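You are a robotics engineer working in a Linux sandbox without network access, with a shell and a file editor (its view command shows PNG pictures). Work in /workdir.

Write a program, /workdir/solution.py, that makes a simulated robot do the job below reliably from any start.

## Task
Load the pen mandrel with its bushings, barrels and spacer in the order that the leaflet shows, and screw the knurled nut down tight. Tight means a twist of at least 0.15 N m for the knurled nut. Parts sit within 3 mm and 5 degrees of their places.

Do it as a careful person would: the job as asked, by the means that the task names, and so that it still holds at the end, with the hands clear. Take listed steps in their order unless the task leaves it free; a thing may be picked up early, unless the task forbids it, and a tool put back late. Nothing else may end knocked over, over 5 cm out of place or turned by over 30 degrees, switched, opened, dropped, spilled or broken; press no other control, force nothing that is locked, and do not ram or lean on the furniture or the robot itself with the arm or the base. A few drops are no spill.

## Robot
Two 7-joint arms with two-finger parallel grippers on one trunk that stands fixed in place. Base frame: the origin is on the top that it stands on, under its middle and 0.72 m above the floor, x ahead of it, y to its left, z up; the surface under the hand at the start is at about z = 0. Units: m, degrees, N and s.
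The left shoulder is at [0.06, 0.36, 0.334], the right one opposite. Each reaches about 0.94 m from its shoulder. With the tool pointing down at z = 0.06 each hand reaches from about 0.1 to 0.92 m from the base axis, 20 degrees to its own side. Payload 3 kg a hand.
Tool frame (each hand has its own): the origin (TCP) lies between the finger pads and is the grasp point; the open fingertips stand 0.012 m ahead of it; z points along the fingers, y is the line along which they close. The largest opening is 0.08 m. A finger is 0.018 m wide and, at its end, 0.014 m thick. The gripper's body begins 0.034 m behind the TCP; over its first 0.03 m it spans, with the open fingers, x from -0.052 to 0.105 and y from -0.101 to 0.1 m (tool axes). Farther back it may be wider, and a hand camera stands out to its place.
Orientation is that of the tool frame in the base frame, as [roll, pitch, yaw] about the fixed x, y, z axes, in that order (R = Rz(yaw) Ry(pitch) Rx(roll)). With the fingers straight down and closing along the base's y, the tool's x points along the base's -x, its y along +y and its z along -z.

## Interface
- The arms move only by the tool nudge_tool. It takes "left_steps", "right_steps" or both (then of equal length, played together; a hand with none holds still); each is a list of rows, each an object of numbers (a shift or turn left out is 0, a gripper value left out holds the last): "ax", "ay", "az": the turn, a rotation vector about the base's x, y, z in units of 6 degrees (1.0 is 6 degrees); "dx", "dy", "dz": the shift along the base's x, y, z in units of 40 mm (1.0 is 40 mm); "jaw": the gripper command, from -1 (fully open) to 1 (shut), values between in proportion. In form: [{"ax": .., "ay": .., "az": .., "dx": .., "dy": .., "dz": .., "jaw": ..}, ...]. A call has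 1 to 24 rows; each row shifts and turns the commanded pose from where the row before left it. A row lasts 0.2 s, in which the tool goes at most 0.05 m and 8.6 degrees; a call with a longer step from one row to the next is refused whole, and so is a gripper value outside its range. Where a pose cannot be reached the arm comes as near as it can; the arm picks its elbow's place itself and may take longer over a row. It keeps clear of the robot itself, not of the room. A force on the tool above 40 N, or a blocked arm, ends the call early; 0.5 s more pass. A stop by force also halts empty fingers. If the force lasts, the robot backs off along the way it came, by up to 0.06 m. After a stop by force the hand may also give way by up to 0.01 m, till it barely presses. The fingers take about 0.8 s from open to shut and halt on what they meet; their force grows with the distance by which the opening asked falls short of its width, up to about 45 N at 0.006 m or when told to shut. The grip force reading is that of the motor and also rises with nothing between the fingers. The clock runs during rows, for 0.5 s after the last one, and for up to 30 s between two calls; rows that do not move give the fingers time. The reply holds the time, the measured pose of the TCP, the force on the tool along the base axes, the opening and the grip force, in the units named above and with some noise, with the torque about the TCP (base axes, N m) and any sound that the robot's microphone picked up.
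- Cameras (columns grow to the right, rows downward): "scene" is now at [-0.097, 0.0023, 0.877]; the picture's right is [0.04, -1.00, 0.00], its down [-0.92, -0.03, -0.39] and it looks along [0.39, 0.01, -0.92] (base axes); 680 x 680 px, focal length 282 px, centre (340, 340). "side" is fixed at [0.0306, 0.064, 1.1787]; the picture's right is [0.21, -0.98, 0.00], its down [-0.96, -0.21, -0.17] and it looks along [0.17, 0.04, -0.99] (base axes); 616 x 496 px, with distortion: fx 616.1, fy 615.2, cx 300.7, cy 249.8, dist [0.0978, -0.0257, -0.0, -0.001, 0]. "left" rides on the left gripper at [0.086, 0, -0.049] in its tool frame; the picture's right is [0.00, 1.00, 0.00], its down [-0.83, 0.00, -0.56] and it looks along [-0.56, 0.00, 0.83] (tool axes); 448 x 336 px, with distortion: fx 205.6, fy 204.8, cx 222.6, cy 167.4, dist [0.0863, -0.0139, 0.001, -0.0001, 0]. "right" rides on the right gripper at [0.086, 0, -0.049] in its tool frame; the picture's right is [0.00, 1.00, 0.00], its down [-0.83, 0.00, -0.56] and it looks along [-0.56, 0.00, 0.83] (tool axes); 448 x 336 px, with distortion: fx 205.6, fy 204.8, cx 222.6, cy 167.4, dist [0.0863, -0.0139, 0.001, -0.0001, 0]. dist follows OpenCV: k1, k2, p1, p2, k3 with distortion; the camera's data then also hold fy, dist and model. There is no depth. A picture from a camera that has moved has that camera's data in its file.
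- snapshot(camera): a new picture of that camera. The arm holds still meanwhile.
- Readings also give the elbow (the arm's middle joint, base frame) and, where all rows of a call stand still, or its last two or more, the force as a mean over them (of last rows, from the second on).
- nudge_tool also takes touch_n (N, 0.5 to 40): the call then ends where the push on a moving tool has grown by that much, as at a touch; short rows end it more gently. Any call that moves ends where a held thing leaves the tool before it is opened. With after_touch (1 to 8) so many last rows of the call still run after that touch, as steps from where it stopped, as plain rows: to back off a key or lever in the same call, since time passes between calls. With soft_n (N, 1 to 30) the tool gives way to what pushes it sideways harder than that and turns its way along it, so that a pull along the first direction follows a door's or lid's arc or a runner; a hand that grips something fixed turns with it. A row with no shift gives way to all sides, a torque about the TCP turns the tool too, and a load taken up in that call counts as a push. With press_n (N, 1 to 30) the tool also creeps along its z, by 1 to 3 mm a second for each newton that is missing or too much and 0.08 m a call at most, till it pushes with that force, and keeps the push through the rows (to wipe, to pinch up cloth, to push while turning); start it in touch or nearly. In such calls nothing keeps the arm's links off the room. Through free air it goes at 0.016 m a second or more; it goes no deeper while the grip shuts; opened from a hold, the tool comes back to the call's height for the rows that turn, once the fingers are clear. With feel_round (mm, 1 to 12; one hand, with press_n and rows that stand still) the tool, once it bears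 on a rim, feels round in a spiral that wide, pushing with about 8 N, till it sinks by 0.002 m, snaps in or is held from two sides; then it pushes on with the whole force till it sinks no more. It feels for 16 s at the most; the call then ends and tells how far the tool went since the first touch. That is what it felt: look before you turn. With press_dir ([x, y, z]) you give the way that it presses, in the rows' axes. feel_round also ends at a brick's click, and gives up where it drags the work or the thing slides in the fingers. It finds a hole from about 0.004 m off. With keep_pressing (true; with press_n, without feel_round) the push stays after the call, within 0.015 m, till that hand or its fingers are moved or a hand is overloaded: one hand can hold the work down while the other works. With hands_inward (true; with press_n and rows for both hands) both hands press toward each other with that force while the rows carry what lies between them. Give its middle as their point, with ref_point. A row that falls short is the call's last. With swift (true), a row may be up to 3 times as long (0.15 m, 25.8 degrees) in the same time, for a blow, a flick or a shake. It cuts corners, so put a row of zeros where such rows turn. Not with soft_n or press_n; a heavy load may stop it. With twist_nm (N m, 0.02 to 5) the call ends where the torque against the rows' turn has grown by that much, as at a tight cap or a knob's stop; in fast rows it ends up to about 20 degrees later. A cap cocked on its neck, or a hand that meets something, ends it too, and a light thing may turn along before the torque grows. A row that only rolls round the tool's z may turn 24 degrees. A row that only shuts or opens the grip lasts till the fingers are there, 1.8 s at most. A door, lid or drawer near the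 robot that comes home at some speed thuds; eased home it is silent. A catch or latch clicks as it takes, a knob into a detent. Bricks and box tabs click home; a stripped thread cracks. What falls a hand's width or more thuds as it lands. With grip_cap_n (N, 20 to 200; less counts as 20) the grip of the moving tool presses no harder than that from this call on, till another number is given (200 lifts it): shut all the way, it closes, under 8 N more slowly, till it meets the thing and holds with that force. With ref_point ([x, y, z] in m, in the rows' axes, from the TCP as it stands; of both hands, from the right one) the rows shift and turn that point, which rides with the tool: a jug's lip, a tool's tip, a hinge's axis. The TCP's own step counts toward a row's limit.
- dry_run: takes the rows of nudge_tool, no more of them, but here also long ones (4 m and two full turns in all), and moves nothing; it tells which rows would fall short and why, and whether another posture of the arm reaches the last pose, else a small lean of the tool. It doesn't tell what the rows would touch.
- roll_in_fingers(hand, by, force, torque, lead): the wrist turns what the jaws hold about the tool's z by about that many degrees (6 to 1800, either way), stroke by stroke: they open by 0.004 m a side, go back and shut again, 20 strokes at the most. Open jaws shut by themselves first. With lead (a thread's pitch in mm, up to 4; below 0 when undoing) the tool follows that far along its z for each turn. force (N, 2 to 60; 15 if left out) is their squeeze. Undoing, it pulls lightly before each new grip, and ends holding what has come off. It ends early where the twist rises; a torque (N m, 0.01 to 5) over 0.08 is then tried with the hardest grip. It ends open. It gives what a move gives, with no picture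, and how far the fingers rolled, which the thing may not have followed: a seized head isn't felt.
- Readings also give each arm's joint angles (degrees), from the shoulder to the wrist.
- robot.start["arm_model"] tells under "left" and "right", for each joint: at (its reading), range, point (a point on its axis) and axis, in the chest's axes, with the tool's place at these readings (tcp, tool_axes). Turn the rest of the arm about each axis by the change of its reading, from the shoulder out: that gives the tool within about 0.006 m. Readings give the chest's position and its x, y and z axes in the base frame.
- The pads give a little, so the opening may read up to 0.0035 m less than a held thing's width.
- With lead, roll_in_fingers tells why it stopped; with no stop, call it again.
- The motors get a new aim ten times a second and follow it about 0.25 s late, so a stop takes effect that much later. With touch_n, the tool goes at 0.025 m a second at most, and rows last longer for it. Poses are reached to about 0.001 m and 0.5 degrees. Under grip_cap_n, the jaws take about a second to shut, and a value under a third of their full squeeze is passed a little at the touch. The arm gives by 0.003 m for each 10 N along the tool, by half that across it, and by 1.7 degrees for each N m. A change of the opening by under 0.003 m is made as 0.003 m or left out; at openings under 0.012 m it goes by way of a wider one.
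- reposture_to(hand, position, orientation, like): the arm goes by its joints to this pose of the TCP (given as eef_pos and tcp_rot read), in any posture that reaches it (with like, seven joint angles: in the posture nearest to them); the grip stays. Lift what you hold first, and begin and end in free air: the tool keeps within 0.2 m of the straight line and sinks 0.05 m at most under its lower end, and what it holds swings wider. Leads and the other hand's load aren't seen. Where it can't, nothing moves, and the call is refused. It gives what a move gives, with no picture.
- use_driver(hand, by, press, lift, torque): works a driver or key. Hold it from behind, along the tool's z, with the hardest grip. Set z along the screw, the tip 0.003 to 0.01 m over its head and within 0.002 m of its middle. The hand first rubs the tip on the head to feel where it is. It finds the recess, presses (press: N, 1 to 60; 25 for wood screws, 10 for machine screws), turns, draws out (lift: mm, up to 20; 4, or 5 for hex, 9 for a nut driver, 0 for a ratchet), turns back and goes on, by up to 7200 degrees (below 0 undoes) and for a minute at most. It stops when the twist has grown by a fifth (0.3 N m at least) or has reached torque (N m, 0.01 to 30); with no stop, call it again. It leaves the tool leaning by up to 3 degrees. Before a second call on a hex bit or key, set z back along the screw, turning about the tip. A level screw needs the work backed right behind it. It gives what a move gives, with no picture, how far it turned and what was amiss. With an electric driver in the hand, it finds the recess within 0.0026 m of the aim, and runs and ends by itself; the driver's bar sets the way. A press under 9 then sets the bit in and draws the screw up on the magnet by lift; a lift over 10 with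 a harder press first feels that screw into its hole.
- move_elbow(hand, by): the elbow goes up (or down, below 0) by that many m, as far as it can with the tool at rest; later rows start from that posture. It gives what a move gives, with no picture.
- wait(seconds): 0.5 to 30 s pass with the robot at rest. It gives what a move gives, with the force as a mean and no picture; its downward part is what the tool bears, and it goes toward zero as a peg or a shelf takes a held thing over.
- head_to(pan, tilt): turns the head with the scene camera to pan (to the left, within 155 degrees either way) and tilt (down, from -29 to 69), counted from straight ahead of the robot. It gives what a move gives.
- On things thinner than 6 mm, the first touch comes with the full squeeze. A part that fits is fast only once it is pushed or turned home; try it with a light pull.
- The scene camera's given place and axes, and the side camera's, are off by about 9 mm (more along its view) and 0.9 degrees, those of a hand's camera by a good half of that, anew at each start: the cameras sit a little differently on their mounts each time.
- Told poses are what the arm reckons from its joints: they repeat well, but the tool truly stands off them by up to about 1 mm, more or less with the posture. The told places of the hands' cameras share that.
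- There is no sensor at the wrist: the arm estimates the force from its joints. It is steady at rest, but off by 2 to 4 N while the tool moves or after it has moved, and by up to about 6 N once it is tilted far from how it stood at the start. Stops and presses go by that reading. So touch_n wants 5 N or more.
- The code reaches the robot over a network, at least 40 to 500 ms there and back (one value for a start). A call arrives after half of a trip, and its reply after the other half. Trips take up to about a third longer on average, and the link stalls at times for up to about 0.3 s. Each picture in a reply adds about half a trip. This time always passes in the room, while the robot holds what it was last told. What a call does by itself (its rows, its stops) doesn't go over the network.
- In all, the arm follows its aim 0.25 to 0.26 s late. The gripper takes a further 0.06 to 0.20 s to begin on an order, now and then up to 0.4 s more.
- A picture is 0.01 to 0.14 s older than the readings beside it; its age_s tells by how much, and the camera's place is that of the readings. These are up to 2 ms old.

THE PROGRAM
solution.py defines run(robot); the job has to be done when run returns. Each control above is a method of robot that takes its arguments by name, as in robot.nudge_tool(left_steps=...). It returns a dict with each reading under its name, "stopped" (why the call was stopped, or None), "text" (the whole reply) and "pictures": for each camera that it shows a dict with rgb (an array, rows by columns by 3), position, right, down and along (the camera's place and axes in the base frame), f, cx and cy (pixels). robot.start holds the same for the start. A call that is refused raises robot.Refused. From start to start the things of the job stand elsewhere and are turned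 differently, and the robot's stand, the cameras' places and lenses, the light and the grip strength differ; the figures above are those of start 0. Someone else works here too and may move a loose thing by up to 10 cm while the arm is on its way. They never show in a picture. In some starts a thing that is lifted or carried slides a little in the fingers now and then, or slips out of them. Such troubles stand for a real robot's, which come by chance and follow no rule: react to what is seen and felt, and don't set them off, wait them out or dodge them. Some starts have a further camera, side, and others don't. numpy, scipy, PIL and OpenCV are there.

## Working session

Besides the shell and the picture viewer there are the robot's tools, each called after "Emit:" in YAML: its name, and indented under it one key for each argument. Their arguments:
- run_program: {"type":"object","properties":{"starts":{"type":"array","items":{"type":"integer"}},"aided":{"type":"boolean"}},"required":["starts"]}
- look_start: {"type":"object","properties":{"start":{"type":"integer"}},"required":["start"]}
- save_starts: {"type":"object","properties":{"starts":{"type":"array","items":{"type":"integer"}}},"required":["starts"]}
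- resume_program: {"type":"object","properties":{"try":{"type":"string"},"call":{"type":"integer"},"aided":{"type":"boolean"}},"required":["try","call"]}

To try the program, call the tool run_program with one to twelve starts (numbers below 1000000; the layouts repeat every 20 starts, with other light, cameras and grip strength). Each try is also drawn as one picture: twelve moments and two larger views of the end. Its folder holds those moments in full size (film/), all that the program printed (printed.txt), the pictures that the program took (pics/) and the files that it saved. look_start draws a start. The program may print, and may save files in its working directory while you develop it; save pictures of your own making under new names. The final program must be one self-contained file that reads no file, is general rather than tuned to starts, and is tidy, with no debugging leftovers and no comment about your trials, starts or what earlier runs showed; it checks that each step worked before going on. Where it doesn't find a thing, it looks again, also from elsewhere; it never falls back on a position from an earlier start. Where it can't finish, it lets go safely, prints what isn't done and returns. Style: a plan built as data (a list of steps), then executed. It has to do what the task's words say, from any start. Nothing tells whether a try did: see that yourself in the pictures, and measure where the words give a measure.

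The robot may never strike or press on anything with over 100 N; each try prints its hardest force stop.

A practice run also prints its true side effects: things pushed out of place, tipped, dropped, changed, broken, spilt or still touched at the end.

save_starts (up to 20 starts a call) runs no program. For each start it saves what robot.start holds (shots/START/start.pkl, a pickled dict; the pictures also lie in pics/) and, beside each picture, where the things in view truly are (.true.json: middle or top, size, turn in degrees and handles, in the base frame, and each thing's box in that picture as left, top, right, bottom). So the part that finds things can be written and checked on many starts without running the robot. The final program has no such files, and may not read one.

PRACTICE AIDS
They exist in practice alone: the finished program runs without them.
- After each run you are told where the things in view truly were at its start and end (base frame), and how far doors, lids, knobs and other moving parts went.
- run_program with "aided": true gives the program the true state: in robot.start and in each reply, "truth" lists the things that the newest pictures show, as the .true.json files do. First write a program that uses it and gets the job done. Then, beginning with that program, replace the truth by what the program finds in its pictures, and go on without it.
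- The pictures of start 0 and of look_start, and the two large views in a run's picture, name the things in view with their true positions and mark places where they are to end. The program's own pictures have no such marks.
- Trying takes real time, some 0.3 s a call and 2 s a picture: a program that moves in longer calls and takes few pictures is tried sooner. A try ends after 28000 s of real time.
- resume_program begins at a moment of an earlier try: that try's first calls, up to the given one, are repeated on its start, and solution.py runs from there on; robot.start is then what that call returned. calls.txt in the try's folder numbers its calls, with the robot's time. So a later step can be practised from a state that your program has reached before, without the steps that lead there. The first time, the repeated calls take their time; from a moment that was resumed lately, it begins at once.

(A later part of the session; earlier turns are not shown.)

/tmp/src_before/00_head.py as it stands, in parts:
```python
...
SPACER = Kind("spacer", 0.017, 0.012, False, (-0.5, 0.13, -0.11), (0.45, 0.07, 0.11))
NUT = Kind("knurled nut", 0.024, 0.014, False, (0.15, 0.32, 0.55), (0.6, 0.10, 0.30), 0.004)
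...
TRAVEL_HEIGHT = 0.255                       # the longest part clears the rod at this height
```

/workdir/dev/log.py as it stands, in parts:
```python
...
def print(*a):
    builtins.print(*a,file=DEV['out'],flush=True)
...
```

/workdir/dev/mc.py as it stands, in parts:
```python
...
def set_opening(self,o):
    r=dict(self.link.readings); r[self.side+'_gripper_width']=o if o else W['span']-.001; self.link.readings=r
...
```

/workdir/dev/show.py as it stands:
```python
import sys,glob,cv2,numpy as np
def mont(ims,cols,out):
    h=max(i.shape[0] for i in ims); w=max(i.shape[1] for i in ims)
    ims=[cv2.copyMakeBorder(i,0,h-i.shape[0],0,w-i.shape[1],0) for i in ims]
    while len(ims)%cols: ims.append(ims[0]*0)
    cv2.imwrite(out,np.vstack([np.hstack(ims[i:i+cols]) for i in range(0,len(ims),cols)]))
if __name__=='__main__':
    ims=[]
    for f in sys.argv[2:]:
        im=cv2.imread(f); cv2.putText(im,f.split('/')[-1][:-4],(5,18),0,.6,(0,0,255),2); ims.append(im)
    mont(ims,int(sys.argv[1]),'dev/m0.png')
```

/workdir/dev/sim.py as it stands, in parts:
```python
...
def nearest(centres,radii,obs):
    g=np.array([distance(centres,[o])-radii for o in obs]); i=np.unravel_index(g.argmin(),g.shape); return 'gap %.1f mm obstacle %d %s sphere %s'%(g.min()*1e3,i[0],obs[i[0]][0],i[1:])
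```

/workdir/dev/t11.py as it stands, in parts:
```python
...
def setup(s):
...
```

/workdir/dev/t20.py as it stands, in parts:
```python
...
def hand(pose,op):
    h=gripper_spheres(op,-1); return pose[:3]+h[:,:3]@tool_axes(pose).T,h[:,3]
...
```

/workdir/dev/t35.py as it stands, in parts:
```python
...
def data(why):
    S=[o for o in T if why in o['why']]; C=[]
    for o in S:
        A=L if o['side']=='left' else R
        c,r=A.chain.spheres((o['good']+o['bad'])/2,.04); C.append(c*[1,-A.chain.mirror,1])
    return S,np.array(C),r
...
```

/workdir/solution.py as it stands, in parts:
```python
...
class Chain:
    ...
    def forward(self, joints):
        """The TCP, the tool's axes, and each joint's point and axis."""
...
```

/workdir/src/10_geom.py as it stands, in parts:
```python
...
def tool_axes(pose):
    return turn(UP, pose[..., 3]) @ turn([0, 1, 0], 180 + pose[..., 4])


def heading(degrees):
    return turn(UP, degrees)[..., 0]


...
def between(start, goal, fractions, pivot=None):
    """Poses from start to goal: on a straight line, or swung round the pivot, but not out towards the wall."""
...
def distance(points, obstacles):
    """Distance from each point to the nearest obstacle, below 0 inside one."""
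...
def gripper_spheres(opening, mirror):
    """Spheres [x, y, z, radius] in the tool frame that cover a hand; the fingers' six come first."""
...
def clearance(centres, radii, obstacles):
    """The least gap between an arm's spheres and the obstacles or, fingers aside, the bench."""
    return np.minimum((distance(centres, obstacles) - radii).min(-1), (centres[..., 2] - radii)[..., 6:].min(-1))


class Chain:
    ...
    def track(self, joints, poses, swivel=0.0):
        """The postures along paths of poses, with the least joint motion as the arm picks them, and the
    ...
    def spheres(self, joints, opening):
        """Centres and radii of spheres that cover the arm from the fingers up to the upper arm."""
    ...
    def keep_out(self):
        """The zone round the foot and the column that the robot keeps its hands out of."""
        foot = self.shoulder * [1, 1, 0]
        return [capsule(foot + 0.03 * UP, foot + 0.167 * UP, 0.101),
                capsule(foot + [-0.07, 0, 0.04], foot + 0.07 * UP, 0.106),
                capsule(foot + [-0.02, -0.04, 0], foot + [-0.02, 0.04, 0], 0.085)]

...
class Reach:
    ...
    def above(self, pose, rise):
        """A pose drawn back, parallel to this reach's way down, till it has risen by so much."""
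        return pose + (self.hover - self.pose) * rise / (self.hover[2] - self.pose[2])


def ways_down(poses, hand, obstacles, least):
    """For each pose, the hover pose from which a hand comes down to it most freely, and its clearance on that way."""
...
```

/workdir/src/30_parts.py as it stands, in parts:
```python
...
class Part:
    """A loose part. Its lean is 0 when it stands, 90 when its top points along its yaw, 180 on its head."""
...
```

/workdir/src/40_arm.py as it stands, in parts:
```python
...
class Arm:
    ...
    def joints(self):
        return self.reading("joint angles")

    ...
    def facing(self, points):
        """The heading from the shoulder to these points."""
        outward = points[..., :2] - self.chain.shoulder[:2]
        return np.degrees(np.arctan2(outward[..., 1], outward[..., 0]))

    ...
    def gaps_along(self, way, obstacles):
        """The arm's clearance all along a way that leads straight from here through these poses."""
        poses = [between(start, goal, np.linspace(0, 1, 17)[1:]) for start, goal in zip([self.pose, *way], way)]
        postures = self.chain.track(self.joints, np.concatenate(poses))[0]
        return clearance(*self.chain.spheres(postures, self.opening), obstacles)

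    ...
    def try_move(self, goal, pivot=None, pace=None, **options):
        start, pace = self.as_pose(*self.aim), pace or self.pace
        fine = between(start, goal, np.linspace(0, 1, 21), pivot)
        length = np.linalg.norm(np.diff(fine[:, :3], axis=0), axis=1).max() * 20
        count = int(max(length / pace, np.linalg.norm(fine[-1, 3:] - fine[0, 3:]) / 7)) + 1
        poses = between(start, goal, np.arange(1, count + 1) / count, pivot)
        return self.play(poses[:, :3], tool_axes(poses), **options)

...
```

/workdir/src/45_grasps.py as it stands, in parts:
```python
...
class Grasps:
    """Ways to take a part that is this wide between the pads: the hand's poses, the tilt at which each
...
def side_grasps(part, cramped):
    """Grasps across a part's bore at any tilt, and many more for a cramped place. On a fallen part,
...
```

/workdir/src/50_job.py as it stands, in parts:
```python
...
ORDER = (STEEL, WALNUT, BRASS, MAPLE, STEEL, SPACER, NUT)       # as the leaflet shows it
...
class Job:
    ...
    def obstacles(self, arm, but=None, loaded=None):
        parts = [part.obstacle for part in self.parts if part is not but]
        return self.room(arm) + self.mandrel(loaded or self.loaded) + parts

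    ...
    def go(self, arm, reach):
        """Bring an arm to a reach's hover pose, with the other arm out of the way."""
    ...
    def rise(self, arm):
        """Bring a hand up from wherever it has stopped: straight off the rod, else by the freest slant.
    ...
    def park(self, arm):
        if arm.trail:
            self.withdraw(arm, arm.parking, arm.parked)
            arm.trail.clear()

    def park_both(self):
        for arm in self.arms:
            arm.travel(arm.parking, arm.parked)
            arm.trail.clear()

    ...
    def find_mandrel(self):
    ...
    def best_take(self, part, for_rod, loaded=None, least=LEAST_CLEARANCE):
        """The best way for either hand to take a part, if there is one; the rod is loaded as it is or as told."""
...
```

View /workdir/runs/043_start110/pics/349_right.png

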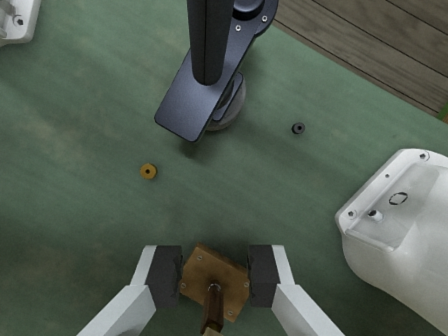

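```bash
cd /workdir && cat > dev/t51.py <<'EOF'
import sys; sys.path.insert(0,'/workdir/dev')
from mc import *
job=setup(10)
for a in job.arms: a.aim=a.position,a.axes
job.loaded=list(ORDER[:5])
nut=[p for p in job.parts if p.kind is NUT]
p=Part(SPACER,np.array([float(sys.argv[1]),float(sys.argv[2]),.006]))
job.parts=nut+[p]
grasps=side_grasps(p,False)
for arm in job.arms:
    ch=arm.chain
    obs=job.obstacles(arm,p)+job.arms[0].chain.keep_out()+job.arms[1].chain.keep_out()
    poses=grasps.poses; tw=np.abs(poses[:,3]-arm.facing(poses))<205; poses=poses[tw]
    hov,room=ways_down(poses,gripper_spheres(grasps.opening,arm.chain.mirror),obs,.003)
    ok=room>.003; poses,hov,room=poses[ok],hov[ok],room[ok]
    fr=np.linspace(0,1,19)[1:]
    across,spare=ch.track(arm.joints,between(arm.pose,hov,fr,ch.shoulder))
    gap=clearance(*ch.spheres(across,grasps.opening),obs)
    down,sd=ch.track(across[-1],between(hov,poses,np.linspace(0,1,13)))
    gd=clearance(*ch.spheres(down,grasps.opening),obs)
    print(arm.side)
    score=np.minimum(gap.min(0),gd.min(0))*1e3+np.minimum(np.minimum(spare.min(0),sd.min(0)),5)
    for i in np.argsort(-score)[:14]:
        c,r=ch.spheres(across[:,i],grasps.opening); c2,r2=ch.spheres(down[:,i],grasps.opening)
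        print(poses[i,3:],hov[i,:2],'room %.0f'%(room[i]*1e3),'across spare %.0f'%spare[:,i].min(),nearest(c,r,obs),'| down spare %.0f'%sd[:,i].min(),nearest(c2,r2,obs),down[-1,i].round())
EOF
python dev/t51.py -0.026 0.141
```

```text
left
[-220.  -10.] [-0.01   0.176] room 11 across spare -5 gap 18.6 mm obstacle 3 [-0.09  0.    0.55] sphere (np.int64(16), np.int64(16)) | down spare -12 gap 10.6 mm obstacle 1 [-0.028  0.     0.108] sphere (np.int64(12), np.int64(23)) [ 121.   14.    3.  167.   90.    9. -186.]
[-120.   10.] [-0.037  0.171] room 9 across spare -8 gap 29.9 mm obstacle 3 [-0.09  0.    0.55] sphere (np.int64(16), np.int64(37)) | down spare -12 gap 9.3 mm obstacle 3 [-0.09  0.    0.55] sphere (np.int64(12), np.int64(37)) [ -1. -23. 137. 167.  73.  19. -58.]
[-210.  -10.] [-0.008  0.179] room 5 across spare -6 gap 22.6 mm obstacle 3 [-0.09  0.    0.55] sphere (np.int64(16), np.int64(16)) | down spare -13 gap 5.4 mm obstacle 1 [-0.028  0.     0.108] sphere (np.int64(12), np.int64(23)) [ 123.   15.    1.  166.   97.   10. -183.]
[-110.   10.] [-0.033  0.169] room 5 across spare -8 gap 31.1 mm obstacle 3 [-0.09  0.    0.55] sphere (np.int64(13), np.int64(41)) | down spare -13 gap 4.8 mm obstacle 3 [-0.09  0.    0.55] sphere (np.int64(12), np.int64(37)) [  6. -26. 130. 167.  78.  25. -52.]
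[-90.   0.] [-0.026  0.141] room 8 across spare -10 gap 17.8 mm obstacle 3 [-0.09  0.    0.55] sphere (np.int64(14), np.int64(17)) | down spare -17 gap 7.8 mm obstacle 46 [0.025 0.36  0.055] sphere (np.int64(12), np.int64(28)) [ 21. -36. 124. 168. 106.  31. -49.]
[-80.   0.] [-0.026  0.141] room 12 across spare -11 gap 9.3 mm obstacle 3 [-0.09  0.    0.55] sphere (np.int64(14), np.int64(6)) | down spare -20 gap 11.9 mm obstacle 46 [0.025 0.36  0.055] sphere (np.int64(12), np.int64(28)) [ 26. -41. 121. 168. 107.  36. -36.]
[-50.  10.] [-0.012  0.173] room 13 across spare -11 gap 16.9 mm obstacle 3 [-0.09  0.    0.55] sphere (np.int64(15), np.int64(6)) | down spare -26 gap 13.4 mm obstacle 3 [-0.09  0.    0.55] sphere (np.int64(12), np.int64(37)) [ 28. -52. 113. 168. 102.  58.  -6.]
[-40.  10.] [-0.01   0.176] room 11 across spare -11 gap 18.0 mm obstacle 3 [-0.09  0.    0.55] sphere (np.int64(15), np.int64(6)) | down spare -30 gap 10.6 mm obstacle 1 [-0.028  0.     0.108] sphere (np.int64(12), np.int64(17)) [ 31. -57. 112. 169. 106.  63.   3.]
[-70.   0.] [-0.026  0.141] room 20 across spare -13 gap 2.9 mm obstacle 3 [-0.09  0.    0.55] sphere (np.int64(14), np.int64(6)) | down spare -23 gap 20.0 mm obstacle 46 [0.025 0.36  0.055] sphere (np.int64(12), np.int64(28)) [ 31. -46. 119. 169. 108.  42. -24.]
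[-290.    0.] [-0.026  0.189] room 4 across spare -8 gap 21.2 mm obstacle 3 [-0.09  0.    0.55] sphere (np.int64(16), np.int64(28)) | down spare -16 gap -5.5 mm obstacle 45 [0.06  0.36  0.099] sphere (np.int64(12), np.int64(39)) [ 112.   17.   -1.  179.   -1.  -15. -177.]
[-300.    0.] [-0.026  0.189] room 10 across spare -8 gap 19.3 mm obstacle 3 [-0.09  0.    0.55] sphere (np.int64(16), np.int64(28)) | down spare -16 gap -5.5 mm obstacle 45 [0.06  0.36  0.099] sphere (np.int64(12), np.int64(39)) [ 112.   17.   -0.  179.   -0.  -15. -188.]
[-70.  10.] [-0.026  0.141] room 4 across spare -10 gap -6.5 mm obstacle 3 [-0.09  0.    0.55] sphere (np.int64(15), np.int64(17)) | down spare -16 gap 3.8 mm obstacle 3 [-0.09  0.    0.55] sphere (np.int64(12), np.int64(37)) [ 17. -36. 118. 167.  92.  41. -24.]
[-70. -10.] [-0.033  0.161] room 9 across spare -18 gap 15.5 mm obstacle 3 [-0.09  0.    0.55] sphere (np.int64(14), np.int64(6)) | down spare -36 gap 9.1 mm obstacle 46 [0.025 0.36  0.055] sphere (np.int64(12), np.int64(28)) [ 49. -62. 123. 171. 121.  48. -14.]
[-30.  10.] [-0.008  0.179] room 5 across spare -11 gap 22.2 mm obstacle 3 [-0.09  0.    0.55] sphere (np.int64(16), np.int64(6)) | down spare -35 gap 5.4 mm obstacle 1 [-0.028  0.     0.108] sphere (np.int64(12), np.int64(17)) [ 34. -62. 113. 170. 110.  68.  13.]
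right
[40. 10.] [0.038 0.155] room 7 across spare 18 gap -18.3 mm obstacle 15 [0.06  0.36  0.334] sphere (np.int64(16), np.int64(23)) | down spare 9 gap -51.1 mm obstacle 3 [-0.09  0.    0.55] sphere (np.int64(11), np.int64(41)) [ 56.  40.  38. 128. -33.  30.  78.]
[220. -10.] [-0.01   0.106] room 11 across spare 18 gap -62.6 mm obstacle 3 [-0.09  0.    0.55] sphere (np.int64(17), np.int64(42)) | down spare 21 gap -76.3 mm obstacle 3 [-0.09  0.    0.55] sphere (np.int64(5), np.int64(42)) [  75.   33.   21.  129.   -8.   25. -119.]
[-50.  10.] [-0.026  0.141] room 9 across spare -3 gap -69.9 mm obstacle 3 [-0.09  0.    0.55] sphere (np.int64(16), np.int64(42)) | down spare -3 gap -67.1 mm obstacle 3 [-0.09  0.    0.55] sphere (np.int64(3), np.int64(39)) [-23. -49. 129. 129.  87.  37.  90.]
[ 50. -10.] [-0.026  0.141] room 7 across spare 12 gap -76.2 mm obstacle 3 [-0.09  0.    0.55] sphere (np.int64(17), np.int64(39)) | down spare 11 gap -79.6 mm obstacle 3 [-0.09  0.    0.55] sphere (np.int64(3), np.int64(39)) [-38. -38. 148. 133.  47.  13.  20.]
[50.  0.] [0.022 0.141] room 6 across spare 17 gap -75.0 mm obstacle 3 [-0.09  0.    0.55] sphere (np.int64(17), np.int64(42)) | down spare 10 gap -80.6 mm obstacle 3 [-0.09  0.    0.55] sphere (np.int64(10), np.int64(41)) [ 57.  40.  37. 129. -54.  28.  87.]
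[170.  30.] [-0.089  0.152] room 9 across spare 12 gap -80.0 mm obstacle 32 [-0.073  0.3    0.521] sphere (np.int64(15), np.int64(37)) | down spare 4 gap -78.6 mm obstacle 3 [-0.09  0.    0.55] sphere (np.int64(5), np.int64(43)) [ 66.  45.  42. 118. -66.  65. -17.]
[-60.  10.] [-0.026  0.141] room 8 across spare -7 gap -69.2 mm obstacle 3 [-0.09  0.    0.55] sphere (np.int64(17), np.int64(39)) | down spare -7 gap -70.6 mm obstacle 3 [-0.09  0.    0.55] sphere (np.int64(2), np.int64(39)) [-20. -51. 127. 130.  89.  38. 100.]
[-60.   0.] [0.022 0.141] room 6 across spare -7 gap -75.0 mm obstacle 3 [-0.09  0.    0.55] sphere (np.int64(16), np.int64(43)) | down spare -9 gap -40.9 mm obstacle 3 [-0.09  0.    0.55] sphere (np.int64(5), np.int64(39)) [-20. -53. 126. 127.  72.  43. 114.]
[290.   0.] [0.022 0.141] room 6 across spare 12 gap -56.5 mm obstacle 3 [-0.09  0.    0.55] sphere (np.int64(17), np.int64(42)) | down spare 12 gap -89.2 mm obstacle 3 [-0.09  0.    0.55] sphere (np.int64(8), np.int64(42)) [  84.   31.   13.  132.  -22.   18. -175.]
[280.   0.] [0.022 0.141] room 6 across spare 20 gap -56.7 mm obstacle 3 [-0.09  0.    0.55] sphere (np.int64(17), np.int64(42)) | down spare 22 gap -89.3 mm obstacle 3 [-0.09  0.    0.55] sphere (np.int64(9), np.int64(42)) [  83.   32.   14.  132.  -23.   18. -163.]
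[-70.  10.] [-0.026  0.141] room 4 across spare -11 gap -73.2 mm obstacle 3 [-0.09  0.    0.55] sphere (np.int64(17), np.int64(39)) | down spare -11 gap -73.4 mm obstacle 3 [-0.09  0.    0.55] sphere (np.int64(1), np.int64(39)) [-17. -54. 125. 130.  91.  39. 110.]
[300.   0.] [0.022 0.141] room 6 across spare 3 gap -56.3 mm obstacle 3 [-0.09  0.    0.55] sphere (np.int64(17), np.int64(42)) | down spare 3 gap -89.2 mm obstacle 3 [-0.09  0.    0.55] sphere (np.int64(8), np.int64(42)) [  85.   31.   12.  132.  -20.   18. -186.]
[250.  10.] [-0.026  0.141] room 3 across spare 21 gap -90.2 mm obstacle 3 [-0.09  0.    0.55] sphere (np.int64(17), np.int64(40)) | down spare 24 gap -91.7 mm obstacle 3 [-0.09  0.    0.55] sphere (np.int64(2), np.int64(40)) [  81.   32.   13.  133.  -57.   12. -103.]
[-70.   0.] [0.022 0.141] room 6 across spare -12 gap -75.9 mm obstacle 3 [-0.09  0.    0.55] sphere (np.int64(16), np.int64(43)) | down spare -12 gap -39.8 mm obstacle 3 [-0.09  0.    0.55] sphere (np.int64(5), np.int64(39)) [-18. -55. 124. 126.  74.  45. 123.]
```

```bash
cd /workdir && cat > dev/t52.py <<'EOF'
import sys; sys.path.insert(0,'/workdir/dev')
from mc import *
job=setup(10)
for a in job.arms: a.aim=a.position,a.axes
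job.loaded=list(ORDER[:5])
p=Part(SPACER,np.array([float(sys.argv[1]),float(sys.argv[2]),.006]))
job.parts=[p]
grasps=side_grasps(p,False)
for arm in job.arms:
    ch=arm.chain; hand=gripper_spheres(grasps.opening,ch.mirror)
    obs=job.obstacles(arm,p)+job.arms[0].chain.keep_out()+job.arms[1].chain.keep_out()
    poses=grasps.poses; tw=np.abs(poses[:,3]-arm.facing(poses))<260; poses=poses[tw]
    hc=lambda P:clearance(P[...,None,:3]+hand[:,:3]@np.swapaxes(tool_axes(P),-1,-2),hand[:,3],obs)
    poses=poses[hc(poses)>.003]
    off=np.array([[x,y,0,dy,dt] for x in (-.1,-.05,0,.05,.1,.15,.2,.3) for y in (-.1,-.05,0,.05) for dy in (0,) for dt in (0,-20,20)])
    P=np.repeat(poses,len(off),0); H=P+np.tile(off,(len(poses),1)); H[:,2]=TRAVEL_HEIGHT
    room=np.full(len(P),1.)
    for lv in between(H,P,np.linspace(0,1,13))[::-1]:
        m=room>.003; room[m]=np.minimum(room[m],hc(lv[m]))
    m=room>.003; P,H,room=P[m],H[m],room[m]; print(arm.side,len(poses),len(P))
    if not len(P): continue
    fr=np.linspace(0,1,19)[1:]; res=[]
    for j0,s0,nm in ((arm.joints,arm.pose,'direct'),(arm.midway_posture,arm.midway,'detour')):
        across,spare=ch.track(j0,between(s0,H,fr,ch.shoulder))
        gap=clearance(*ch.spheres(across[1::2],grasps.opening),obs).min(0); spare=spare.min(0)
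        m=np.flatnonzero((gap>.003)&(spare>2))
        for sw in (0,-3,3,-6,6):
            j=ch.track(across[-1,m],np.tile(H[m],(8,1,1)),np.array(sw*1.))[0][-1] if sw else across[-1,m]
            down,sd=ch.track(j,between(H[m],P[m],np.linspace(0,1,13)))
            gd=clearance(*ch.spheres(down[::2],grasps.opening),obs).min(0); sd=sd.min(0)
            for k,i in enumerate(m): res.append((min(min(gap[i],gd[k],room[i])*1e3-3,sd[k]-2),nm,sw,P[i,3:],(H-P)[i,[0,1,4]],'room %.0f gap %.0f spare %.0f'%(room[i]*1e3,gd[k]*1e3,sd[k]),down[-1,k].round()))
    for r in sorted(res,key=lambda r:-r[0])[:12]: print('%.1f'%r[0],*r[1:])
EOF
time python dev/t52.py -0.026 0.141
```

```text
left 128 6109
-3.9 direct -3 [-50.  10.] [ 0.3  -0.05 20.  ] room 6 gap 8 spare -2 [ 72.  17.  41. 174.  39.  -4.  24.]
-3.9 detour -3 [-50.  10.] [ 0.3  -0.05 20.  ] room 6 gap 8 spare -2 [ 73.  17.  41. 174.  41.  -4.  22.]
-4.1 direct -6 [-60.  10.] [ 0.3  -0.05 20.  ] room 5 gap 8 spare -2 [ 83.  16.  34. 173.  47.  -0.   9.]
-4.1 detour -3 [-60.  10.] [ 0.3  -0.05 20.  ] room 5 gap 8 spare -2 [ 77.  15.  33. 175.  22.  -2.  27.]
-4.1 detour -6 [-60.  10.] [ 0.3  -0.05 20.  ] room 5 gap 8 spare -2 [ 84.  16.  33. 173.  48.  -0.   8.]
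-4.2 direct -3 [-60.  10.] [ 0.3  -0.05 20.  ] room 5 gap 8 spare -2 [ 77.  15.  33. 175.  21.  -2.  28.]
-4.2 direct -6 [-50.  10.] [ 0.3  -0.05 20.  ] room 6 gap 8 spare -2 [ 82.  17.  38. 171.  64.  -1.   4.]
-4.2 detour -6 [-50.  10.] [ 0.3  -0.05 20.  ] room 6 gap 8 spare -2 [ 83.  17.  37. 170.  66.  -1.   3.]
-4.3 direct 6 [-130.   10.] [  0.3  -0.1 -20. ] room 7 gap -1 spare -2 [ -7. -21. 143. 168.  69.  14. -64.]
-4.3 detour -3 [-60.  10.] [ 0.3 -0.1  0. ] room 5 gap 5 spare -2 [ 77.  15.  33. 175.  22.  -2.  27.]
-4.3 direct -3 [-60.  10.] [ 0.3 -0.1  0. ] room 5 gap 5 spare -2 [ 77.  15.  33. 175.  21.  -2.  28.]
-4.4 direct 3 [-40.   0.] [ 0.3  -0.05 20.  ] room 7 gap 1 spare -2 [  9. -28. 132. 167. 106.  22.  -3.]
right 138 1804
-27.1 direct -6 [30. 20.] [  0.3  -0.1 -20. ] room 5 gap -24 spare 16 [ 67.  36.  28. 127.   3.  30.  58.]
-27.4 detour -3 [30. 20.] [ 0.3 -0.1  0. ] room 4 gap -24 spare 15 [ 64.  37.  30. 127.  -0.  30.  60.]
-27.7 detour -6 [30. 20.] [  0.3  -0.1 -20. ] room 5 gap -25 spare 18 [ 69.  35.  26. 127.   6.  30.  56.]
-28.4 direct -3 [30. 20.] [ 0.3 -0.1  0. ] room 4 gap -25 spare 14 [ 62.  37.  31. 127.  -2.  30.  62.]
-29.1 direct -6 [30. 20.] [ 0.3 -0.1  0. ] room 4 gap -26 spare 19 [ 72.  35.  23. 127.  10.  31.  53.]
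-29.2 detour 0 [210. -20.] [ 0.3 -0.1 20. ] room 5 gap -26 spare 15 [  64.   37.   30.  127.    0.   30. -120.]
-29.5 direct 0 [210. -20.] [ 0.3 -0.1 20. ] room 5 gap -27 spare 20 [  73.   34.   22.  127.   10.   31. -127.]
-29.9 direct 0 [30. 20.] [ 0.3 -0.1  0. ] room 4 gap -27 spare 9 [ 55.  41.  37. 127. -13.  31.  69.]
-30.0 detour 0 [30. 20.] [ 0.3 -0.1  0. ] room 4 gap -27 spare 10 [ 56.  40.  36. 127. -11.  31.  68.]
-30.4 detour 3 [30. 20.] [ 0.3 -0.1  0. ] room 4 gap -27 spare 6 [ 51.  43.  41. 127. -19.  32.  73.]
-30.6 detour -3 [210. -20.] [ 0.2  -0.05 20.  ] room 4 gap -28 spare 20 [  73.   34.   22.  127.   11.   31. -128.]
-30.7 detour -6 [30. 20.] [ 0.3 -0.1  0. ] room 4 gap -28 spare 20 [ 74.  34.  21. 127.  12.  31.  52.]
real	1m31.860s
user	1m27.462s
sys	0m4.369s
```

```bash
cd /workdir && sed -e 's/grasps=side_grasps(p,False)/grasps=side_grasps(p,True); k=(np.abs(grasps.poses[:,4])>=20)\&(np.linalg.norm(grasps.poses[:,:2]-p.centre[:2],axis=1)<.001); grasps.poses=grasps.poses[k]/' -e 's/for x in (-.1,-.05,0,.05,.1,.15,.2,.3)/for x in (0,.05,.1,.15,.2,.3,.4)/' -e 's/<260/<330/' dev/t52.py > dev/t53.py; time python dev/t53.py -0.026 0.141
```

```text
left 168 5314
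-3.7 direct -3 [30. 25.] [ 0.4 -0.1  0. ] room 8 gap 4 spare -2 [ 61.  19.  39. 165. 150.  17. -23.]
-3.8 detour -3 [30. 25.] [ 0.4 -0.1  0. ] room 8 gap 3 spare -2 [ 64.  18.  37. 165. 149.  18. -20.]
-3.8 direct -3 [30. 30.] [  0.4  -0.1 -20. ] room 6 gap 6 spare -2 [ 56.  18.  41. 167. 144.  22. -21.]
-4.0 detour -3 [30. 30.] [  0.4  -0.1 -20. ] room 6 gap 6 spare -2 [ 63.  17.  36. 168. 143.  24. -17.]
-4.2 detour 6 [30. 25.] [  0.4  -0.1 -20. ] room 8 gap 0 spare -2 [  6. -27. 120. 173. 135.  44.  28.]
-4.2 direct -6 [30. 30.] [  0.4  -0.1 -20. ] room 6 gap 6 spare -2 [ 73.  15.  28. 168. 141.  26. -12.]
-4.4 direct -3 [37.5 25. ] [ 0.4 -0.1  0. ] room 4 gap 9 spare -2 [ 60.  18.  39. 165. 159.  18. -25.]
-4.4 detour -6 [30. 30.] [  0.4  -0.1 -20. ] room 6 gap 6 spare -2 [ 82.  13.  21. 169. 140.  28.  -9.]
-4.4 detour 6 [30. 30.] [  0.4  -0.1 -20. ] room 6 gap 6 spare -2 [ -0. -25. 122. 174. 136.  48.  21.]
-4.4 detour -3 [37.5 25. ] [ 0.4 -0.1  0. ] room 4 gap 9 spare -2 [ 64.  17.  36. 165. 157.  19. -22.]
-4.4 direct -3 [37.5 30. ] [  0.4  -0.1 -20. ] room 5 gap 5 spare -2 [ 55.  18.  41. 168. 153.  24. -23.]
-4.5 detour -3 [37.5 30. ] [  0.4  -0.1 -20. ] room 5 gap 5 spare -2 [ 62.  16.  36. 168. 151.  25. -18.]
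right 162 515
-24.5 direct -6 [30. 20.] [  0.4  -0.1 -20. ] room 5 gap -22 spare 17 [ 67.  36.  27. 127.   4.  30.  57.]
-26.9 detour -3 [30. 20.] [ 0.4 -0.1  0. ] room 5 gap -24 spare 15 [ 64.  37.  29. 127.   0.  30.  60.]
-27.1 direct -6 [30. 20.] [  0.3  -0.1 -20. ] room 5 gap -24 spare 16 [ 67.  36.  28. 127.   3.  30.  58.]
-27.4 detour -3 [30. 20.] [ 0.3 -0.1  0. ] room 4 gap -24 spare 15 [ 64.  37.  30. 127.  -0.  30.  60.]
-27.5 detour -6 [30. 20.] [  0.4  -0.1 -20. ] room 5 gap -24 spare 18 [ 70.  35.  24. 127.   8.  30.  55.]
-27.7 detour -6 [30. 20.] [  0.3  -0.1 -20. ] room 5 gap -25 spare 18 [ 69.  35.  26. 127.   6.  30.  56.]
-28.1 direct -3 [30. 20.] [ 0.4 -0.1  0. ] room 5 gap -25 spare 14 [ 63.  37.  31. 127.  -2.  30.  61.]
-28.4 direct -3 [30. 20.] [ 0.3 -0.1  0. ] room 4 gap -25 spare 14 [ 62.  37.  31. 127.  -2.  30.  62.]
-28.9 detour 0 [30. 20.] [  0.4  -0.1 -20. ] room 5 gap -26 spare 7 [ 53.  42.  39. 127. -16.  31.  72.]
-29.1 direct -6 [30. 20.] [ 0.3 -0.1  0. ] room 4 gap -26 spare 19 [ 72.  35.  23. 127.  10.  31.  53.]
-29.2 detour 0 [210. -20.] [ 0.3 -0.1 20. ] room 5 gap -26 spare 15 [  64.   37.   30.  127.    0.   30. -120.]
-29.4 detour -3 [30. 20.] [  0.4  -0.1 -20. ] room 5 gap -26 spare 12 [ 60.  38.  33. 127.  -5.  30.  64.]
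real	1m3.659s
user	1m1.089s
sys	0m2.867s
```

```bash
cd /workdir && cat > dev/map.py <<'EOF'
"""reach map behind the mandrel: map.py half [variant]"""
import sys; sys.path.insert(0,'/workdir/dev')
from mc import *
job=setup(10)
for a in job.arms: a.aim=a.position,a.axes
job.loaded=list(ORDER[:5]); half=int(sys.argv[1])
for y in np.arange(0.0,.31,.03)[half::2]:
    out=[]
    for x in np.arange(.12,-.085,-.025):
        p=Part(SPACER,np.array([x,y,.006])); job.parts=[p]
        if distance(p.centre,job.room(job.arms[0]))<.01: out.append('  ## '); continue
        if out[-2:]==['  -- ']*2: out.append('  -- '); continue
        t=job.best_take(p,False); m=' '
        if t is None: t=job.best_take(p,False,least=-.001); m='!'
        out.append('%s%s%3d'%(m,t.arm.side[0],t.reach.merit) if t else '  -- ')
    print('%.2f'%y,' '.join(out),flush=True)
EOF
export OMP_NUM_THREADS=1 OPENBLAS_NUM_THREADS=1; (python dev/map.py 0 > /tmp/m0.txt &  python dev/map.py 1 > /tmp/m1.txt; wait); echo "x:    .12   .095  .07   .045  .02  -.005 -.03  -.055 -.08"; sort /tmp/m0.txt /tmp/m1.txt
```

```text
x:    .12   .095  .07   .045  .02  -.005 -.03  -.055 -.08
0.00  r-14  r-30   --    ##    ##    ##    ##    ##    -- 
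0.03  r-12  r-29   --    ##    ##    ##    ##    ##    -- 
0.06  r -7  r-13  r-23  r-43   ##    ##    ##    --    -- 
0.09  r -5  l-11  r-10  r-13  r-29   --    --    --    -- 
0.12  r -8  r-11  r-12  r-14  r-25 !r-88   --    --    -- 
0.15  r-10  r-14  l-15  r-27 !l-79   --    --    --    -- 
0.18  r -8  r -8  r-12  r-16  r-32  r-54 !r-81   --    -- 
0.21  r-11  r-11  r-16  r-26  r-36  r-37 !r-55   --    -- 
0.24  r-23  r-44   --    --    --    --    --    --    -- 
0.27   --    ##    ##    ##    ##    ##    ##    ##    ## 
0.30   --    ##    ##    ##    ##    ##    ##    ##    ## 
```

```bash
cd /workdir && cat > dev/map2.py <<'EOF'
import sys; sys.path.insert(0,'/workdir/dev')
import data
from mc import *
def swept(g):
    aside=np.c_[heading(g.poses[:,3]+90)*(0.08-g.opening)/2,np.zeros((len(g.poses),2))]
    return Grasps(g.span,0.08,np.r_[g.poses+aside,g.poses-aside],np.tile(g.merits,2)-25,np.tile(g.tilts,2),np.zeros(2*len(aside),bool))
var=sys.argv[2]
def grasps_on(part):
    g=side_grasps(part,True)
    if 's' in var:
        k=np.abs(g.poses[:,4])%10==0; g=Grasps(g.span,g.opening,g.poses[k],g.merits[k],g.tilts[k],g.for_rod[k]); yield swept(g)
    else: yield g
data.grasps_on=grasps_on
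if 'e' in var: data.ELBOW_SWING=70
job=setup(10)
for a in job.arms: a.aim=a.position,a.axes
job.loaded=list(ORDER[:5]); half=int(sys.argv[1])
for y in np.arange(0.03,.26,.03)[half::2]:
    out=[]
    for x in np.arange(.07,-.085,-.025):
        p=Part(SPACER,np.array([x,y,.006])); job.parts=[p]
        if distance(p.centre,job.room(job.arms[0]))<.01: out.append('  ## '); continue
        if out[-2:]==['  -- ']*2: out.append('  -- '); continue
        if x>.03 and .08<y<.22: out.append('   . '); continue
        t=job.best_take(p,False,least=-.001)
        out.append('%s%4.0f'%(t.arm.side[0],t.reach.clearance*1e3) if t else '  -- ')
    print('%.2f'%y,' '.join(out),flush=True)
EOF
export OMP_NUM_THREADS=1 OPENBLAS_NUM_THREADS=1; for v in s; do (python dev/map2.py 0 $v > /tmp/m0.txt &  python dev/map2.py 1 $v > /tmp/m1.txt; wait); echo "$v:    .07   .045  .02  -.005 -.03  -.055 -.08"; sort /tmp/m0.txt /tmp/m1.txt; done
```

```text
s:    .07   .045  .02  -.005 -.03  -.055 -.08
0.03 r   2   ##    ##    ##    ##    ##    -- 
0.06 r  18 r   3   ##    ##    ##    --    -- 
0.09    .     .  r   6   --    --    --    -- 
0.12    .     .  r   8   --    --    --    -- 
0.15    .     .  r  10 r   4   --    --    -- 
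0.18    .     .  r  14 r   8 r  -1 r   2   -- 
0.21    .     .  r   4 r   3 r  -0   --    -- 
0.24   --    --    --    --    --    --    -- 
```

```bash
cd /workdir && export OMP_NUM_THREADS=1 OPENBLAS_NUM_THREADS=1; for v in e; do (python dev/map2.py 0 $v > /tmp/m0.txt &  python dev/map2.py 1 $v > /tmp/m1.txt; wait); echo "$v:    .07   .045  .02  -.005 -.03  -.055 -.08"; sort /tmp/m0.txt /tmp/m1.txt; done
```

```text
e:    .07   .045  .02  -.005 -.03  -.055 -.08
0.03   --    ##    ##    ##    ##    ##    -- 
0.06 r  10 r   3   ##    ##    ##    --    -- 
0.09    .     .  r   6   --    --    --    -- 
0.12    .     .  r   9 r  -0   --  l   0 l   7
0.15    .     .  r  -0 l  -0 l   5 l   7 l   8
0.18    .     .  r   7 r   2 l   8 l  10   -- 
0.21    .     .  r   6 r   5 r   2   --    -- 
0.24   --    --    --    --    --    --    -- 
```

```bash
cd /workdir && cat dev/mk.sh && cat dev/log.py && cat src/*.py | diff -q - solution.py && echo same; cp solution.py dev/solution_043.py; cp -r src dev/src_043
cat > dev/t54.py <<'EOF'
import sys; sys.path.insert(0,'/workdir/dev')
import data
from mc import *
job=setup(10)
for a in job.arms: a.aim=a.position,a.axes
job.loaded=list(ORDER[:5])
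for xy in ((-.026,.141),(-.055,.17),(-.005,.15)):
  for sw in (40,50,70):
    data.ELBOW_SWING=sw
    p=Part(SPACER,np.array([*xy,.006])); job.parts=[p]
    t=job.best_take(p,False)
    if t is None: print(xy,sw,None); continue
    r=t.reach; ch=t.arm.chain
    down,sp=ch.track(r.posture,between(r.hover,r.pose,np.linspace(0,1,7)))
    print(xy,sw,t.arm.side,r.pose,r.hover,'merit %.0f gap %.0f'%(r.merit,r.clearance*1e3),r.detour)
    print(np.c_[down,np.degrees(np.arcsin(ch.forward(down)[3][:,3,2]))].round()[[0,3,6]],flush=True)
EOF
OMP_NUM_THREADS=1 timeout 550 python dev/t54.py
```

```text
#!/bin/bash
cd /workdir; cat src/*.py "$@" > solution.py && python -c "import solution" && python -m pyflakes solution.py 2>/dev/null | head


# ---- development wrapper -------------------------------------------------------------------
import time, pickle, sys, os
np.set_printoptions(precision=4,suppress=True,linewidth=200)
DEV=dict(views=[],n=0,t0=time.time(),out=None)
import builtins
def print(*a):
    builtins.print(*a,file=DEV['out'],flush=True)
def _things(r):
    t=r.get('truth') or []
    return t['things'] if isinstance(t,dict) else t
def _short(r):
    return ' | '.join(l for l in r['text'].split('\n') if not l.startswith(('left','right','chest','head','clock','truth')))[:500]
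_call=Link.call
def call(self,control,**a):
    r=_call(self,control,**a); h=a.get('hand') or ('left' if 'left_steps' in a else 'right'); DEV['n']+=1; DEV['last']=r
    if control not in('snapshot','dry_run'):
        f=sys._getframe(1); who=[]
        while f and len(who)<9: who.append(f.f_code.co_name); f=f.f_back
        who=[w for w in who if w in Job.__dict__][:1]
        print('  %3d'%DEV['n'],control[:4],h[0],*who,*['%s=%s'%(k,v) for k,v in a.items() if k in('touch_n','press_n','twist_nm','by')],np.round(np.array(r[h+'_eef_pos'])*1e3,1).tolist(),r[h+'_tcp_rot'],'F',r[h+'_contact_force'],'Tz',r[h+'_torque'][2],'w',r[h+'_gripper_width'],'t',r['clock'],_short(r))
    return r
Link.call=call
_look=Arm.look
def look(self):
    v=_look(self); v.truth=_things(DEV['last']); f=sys._getframe(1); job=DEV['job']
    pic=DEV['last']['pictures'][self.side]
    DEV['views'].append(dict(n=DEV['n'],who=f.f_code.co_name,side=self.side,pic={k:x for k,x in pic.items() if k!='rgb'},png=cv2.imencode('.png',pic['rgb'])[1],tcp=v.tcp,opening=v.opening,camera_place=self.camera_place,camera_axes=self.camera_axes,mount=self.mount.copy(),truth=v.truth,
        held=job.held and job.held.kind.name,loaded=[k.name for k in job.loaded],joints={a.side:a.joints for a in job.arms},foot=job.foot,leaflet=job.leaflet))
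    if job.held and v.truth:
        t=[x for x in v.truth if job.held.kind.name in x['name'] and np.linalg.norm(np.array(x['centre'])-v.tcp)<.05]
        if t: print('      HELD',t[0]['centre'],t[0]['yaw'],t[0]['tilt'],'off model mm',np.round((np.array(t[0]['centre'])-v.tcp)@v.tool*1e3-job.held.centre*1e3,1))
    return v
Arm.look=look
_init=Job.__init__
def init(self,robot): _init(self,robot); DEV['job']=self
Job.__init__=init
_plan=Job.plan
def plan(self,arm,poses,*a,**k):
    t=time.time(); r=_plan(self,arm,poses,*a,**k)
    print('      plan',arm.side,sys._getframe(1).f_code.co_name,len(poses),r and (r.pose.round(3).tolist(),'gap %.0f merit %.0f'%(r.clearance*1e3,r.merit)),'%.1fs'%(time.time()-t)); return r
Job.plan=plan
_carry=carry_out
import traceback
def _traced(f):
    def g(*a):
        try: return f(*a)
        except Trouble: raise
        except Exception: print('BUG',traceback.format_exc()); raise
    return g
Job.recover=_traced(Job.recover)
def carry_out(job,step):
    print('STEP',step.title); return _carry(job,replace(step,action=_traced(step.action)))
_update=Job.update
def update(self,views):
    _update(self,views); t=getattr(views[-1],'truth',None) if views else None; bad=[]
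    for p in self.parts:
        c=[np.linalg.norm(np.array(x['centre'])-p.centre) for x in t or [] if p.kind.name in x['name']]
        if not c or min(c)>.003 or p.lean: bad.append('%s %s lean %d s %.2f%s'%(p.kind.name.split()[-2:][0],(p.centre*1e3).round().astype(int).tolist(),p.lean,p.score,' OFF %.0f'%(min(c)*1e3) if c and min(c)>.003 else '' if c else ' ?'))
    bad=[b for b in bad if not b.endswith('?') or 'lean 0' not in b]
    if bad or self.missing(): print('      PARTS',bad,'missing',[k.name for k in self.missing()])
Job.update=update
_cw=Job.check_way
def check_way(self,arm,way,obs,least=0):
    g=arm.gaps_along(way,obs)
    if g.min()<least: print('   WAY',np.array(way),(g*1e3).round(),[(p.kind.name,p.centre) for p in self.parts])
    return _cw(self,arm,way,obs,least)
Job.check_way=check_way
_stroke=Job.stroke
def stroke(self):
    t=_stroke(self); print('   twists',np.array(t),self.loader.reading('finger_force'),self.loader.joints); return t
Job.stroke=stroke
_outline=outline_on_rod
def outline_on_rod(*a):
    r=_outline(*a); print('   outline %.2f'%r); return r
_nh=nut_height
def nut_height(*a):
    r=_nh(*a); print('   nut height',r); return r
_chk=Hold.check
def check(self):
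    c=self.centre.copy(); _chk(self)
    if np.abs(c-self.centre).max()>1e-4: print('   SLID',(self.centre-c)*1e3)
Hold.check=check
_trv=Arm.travel
def travel(self,hover,posture):
    _trv(self,hover,posture)
    if np.abs(self.joints-posture).max()>6: print('   POSTURE',posture.round(),self.joints.round())
Arm.travel=travel
_run=run
def run(robot):
    DEV.update(views=[],n=0,t0=time.time(),out=open('log.txt','w'))
    try: _run(robot)
    finally:
        pickle.dump(dict(views=DEV['views'],start={k:v for k,v in robot.start.items() if k not in('pictures',)}),open('views.pkl','wb')); print('real s',int(time.time()-DEV['t0']))
        builtins.print(open('log.txt').read().split('\n')[-3][:200])
same
(-0.026, 0.141) 40 None
(-0.026, 0.141) 50 None
(-0.026, 0.141) 70 left [  -0.024    0.144    0.015 -127.5     15.   ] [  -0.043    0.167    0.255 -127.5     15.   ] merit -45 gap 4 False
[[ 65. -76.  54. 166.  41.  94. -51.  52.]
 [ 60. -63.  78. 172.  61.  73. -54.  61.]
 [ 32. -54. 115. 165.  85.  54. -66.  47.]]
(-0.055, 0.17) 40 None
(-0.055, 0.17) 50 None
(-0.055, 0.17) 70 left [  -0.055    0.17     0.015 -112.5     15.   ] [  -0.055    0.17     0.255 -112.5     15.   ] merit -29 gap 8 False
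[[ 63. -77.  55. 165.  44.  98. -38.  53.]
 [ 62. -68.  79. 172.  66.  82. -39.  66.]
 [ 44. -62. 112. 166.  91.  67. -47.  54.]]
(-0.005, 0.15) 40 None
(-0.005, 0.15) 50 None
(-0.005, 0.15) 70 None
```

```bash
cd /workdir && cat > dev/x_swing.py <<'EOF'


def _run(robot):
    global ELBOW_SWING
    job = Job(robot); job.park_both(); job.find_mandrel(); job.loaded = list(ORDER[:5])
    n = int(round(job.foot[0] * 100)), int(round(job.foot[1] * 100))
    ELBOW_SWING = 70
    for xy in ((-.026, .141), (-.055, .17), (-.05, -.13), (-.03, -.18)):
        p = Part(SPACER, np.array([*xy, .006])); job.parts = [p]
        t = job.best_take(p, False) or job.best_take(p, False, least=-.001)
        print('SPOT', xy, t and (t.arm.side, t.reach))
        if not t: continue
        arm, r = t.arm, t.reach
        try:
            try: job.go(arm, r)
            except Trouble as e: print('TROUBLE go', e)
            print('J hover', r.posture.round(), arm.joints.round())
            arm.set_opening(t.opening)
            for h in (.16, .1, .045, 0):
                goal = r.above(r.pose, h)
                want = arm.chain.track(r.posture, between(r.hover, goal, np.linspace(0, 1, 13)))[0][-1]
                s = arm.try_move(goal)
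                print('J', h, s, want.round(), arm.joints.round(), ((arm.pose - goal) * [1e3, 1e3, 1e3, 1, 1]).round(1), 'gap', arm.gaps_along([arm.pose], job.obstacles(arm, p)).min())
            print('up', arm.try_move(r.hover), arm.joints.round())
            job.rise(arm); job.park(arm); print('parked', arm.joints.round())
        except Trouble as e: print('TROUBLE', e)
EOF
dev/mk.sh dev/log.py dev/x_swing.py
```

```text
(no output)
```

Emit:
run_program:
  starts: [9]
  aided: true

```text
start 9: the program ran to its end; ended at 220 s after 59 calls; force stops 0; side effects: none; picture: runs/044_start9/film.png
truly, at the start (base frame, m): steel bushing middle [0.206, 0.038, 0.007], turned -40.0 degrees; long walnut barrel middle [0.365, 0.328, 0.027], turned 91.0 degrees; brass bushing middle [0.325, 0.151, 0.006], turned -19.0 degrees; short maple barrel middle [0.331, 0.27, 0.021], turned 58.0 degrees; steel bushing middle [0.192, 0.162, 0.007], turned 37.0 degrees; mandrel spacer middle [0.257, 0.302, 0.006], turned 121.0 degrees; knurled nut middle [0.416, 0.072, 0.007], turned -100.0 degrees; cedar turning square middle [0.655, 0.01, 0.62], turned -88.0 degrees; ash turning square middle [0.655, -0.07, 0.62], turned -85.0 degrees; oak turning square middle [0.655, 0.1, 0.62], turned -91.0 degrees; cherry turning square middle [0.655, 0.18, 0.62], turned -94.0 degrees; pen mandrel leaflet middle [0.568, 0.199, 0.133], turned -95.0 degrees
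truly, at the end (base frame, m): steel bushing middle [0.206, 0.038, 0.007], turned -40.0 degrees; long walnut barrel middle [0.365, 0.328, 0.027], turned 91.0 degrees; brass bushing middle [0.325, 0.151, 0.006], turned -19.0 degrees; short maple barrel middle [0.331, 0.27, 0.021], turned 58.0 degrees; steel bushing middle [0.192, 0.162, 0.007], turned 37.0 degrees; mandrel spacer middle [0.257, 0.302, 0.006], turned 121.0 degrees; knurled nut middle [0.416, 0.072, 0.007], turned -100.0 degrees
parked [-26. -38.   2. 147.   1.  71.  -1.]
```

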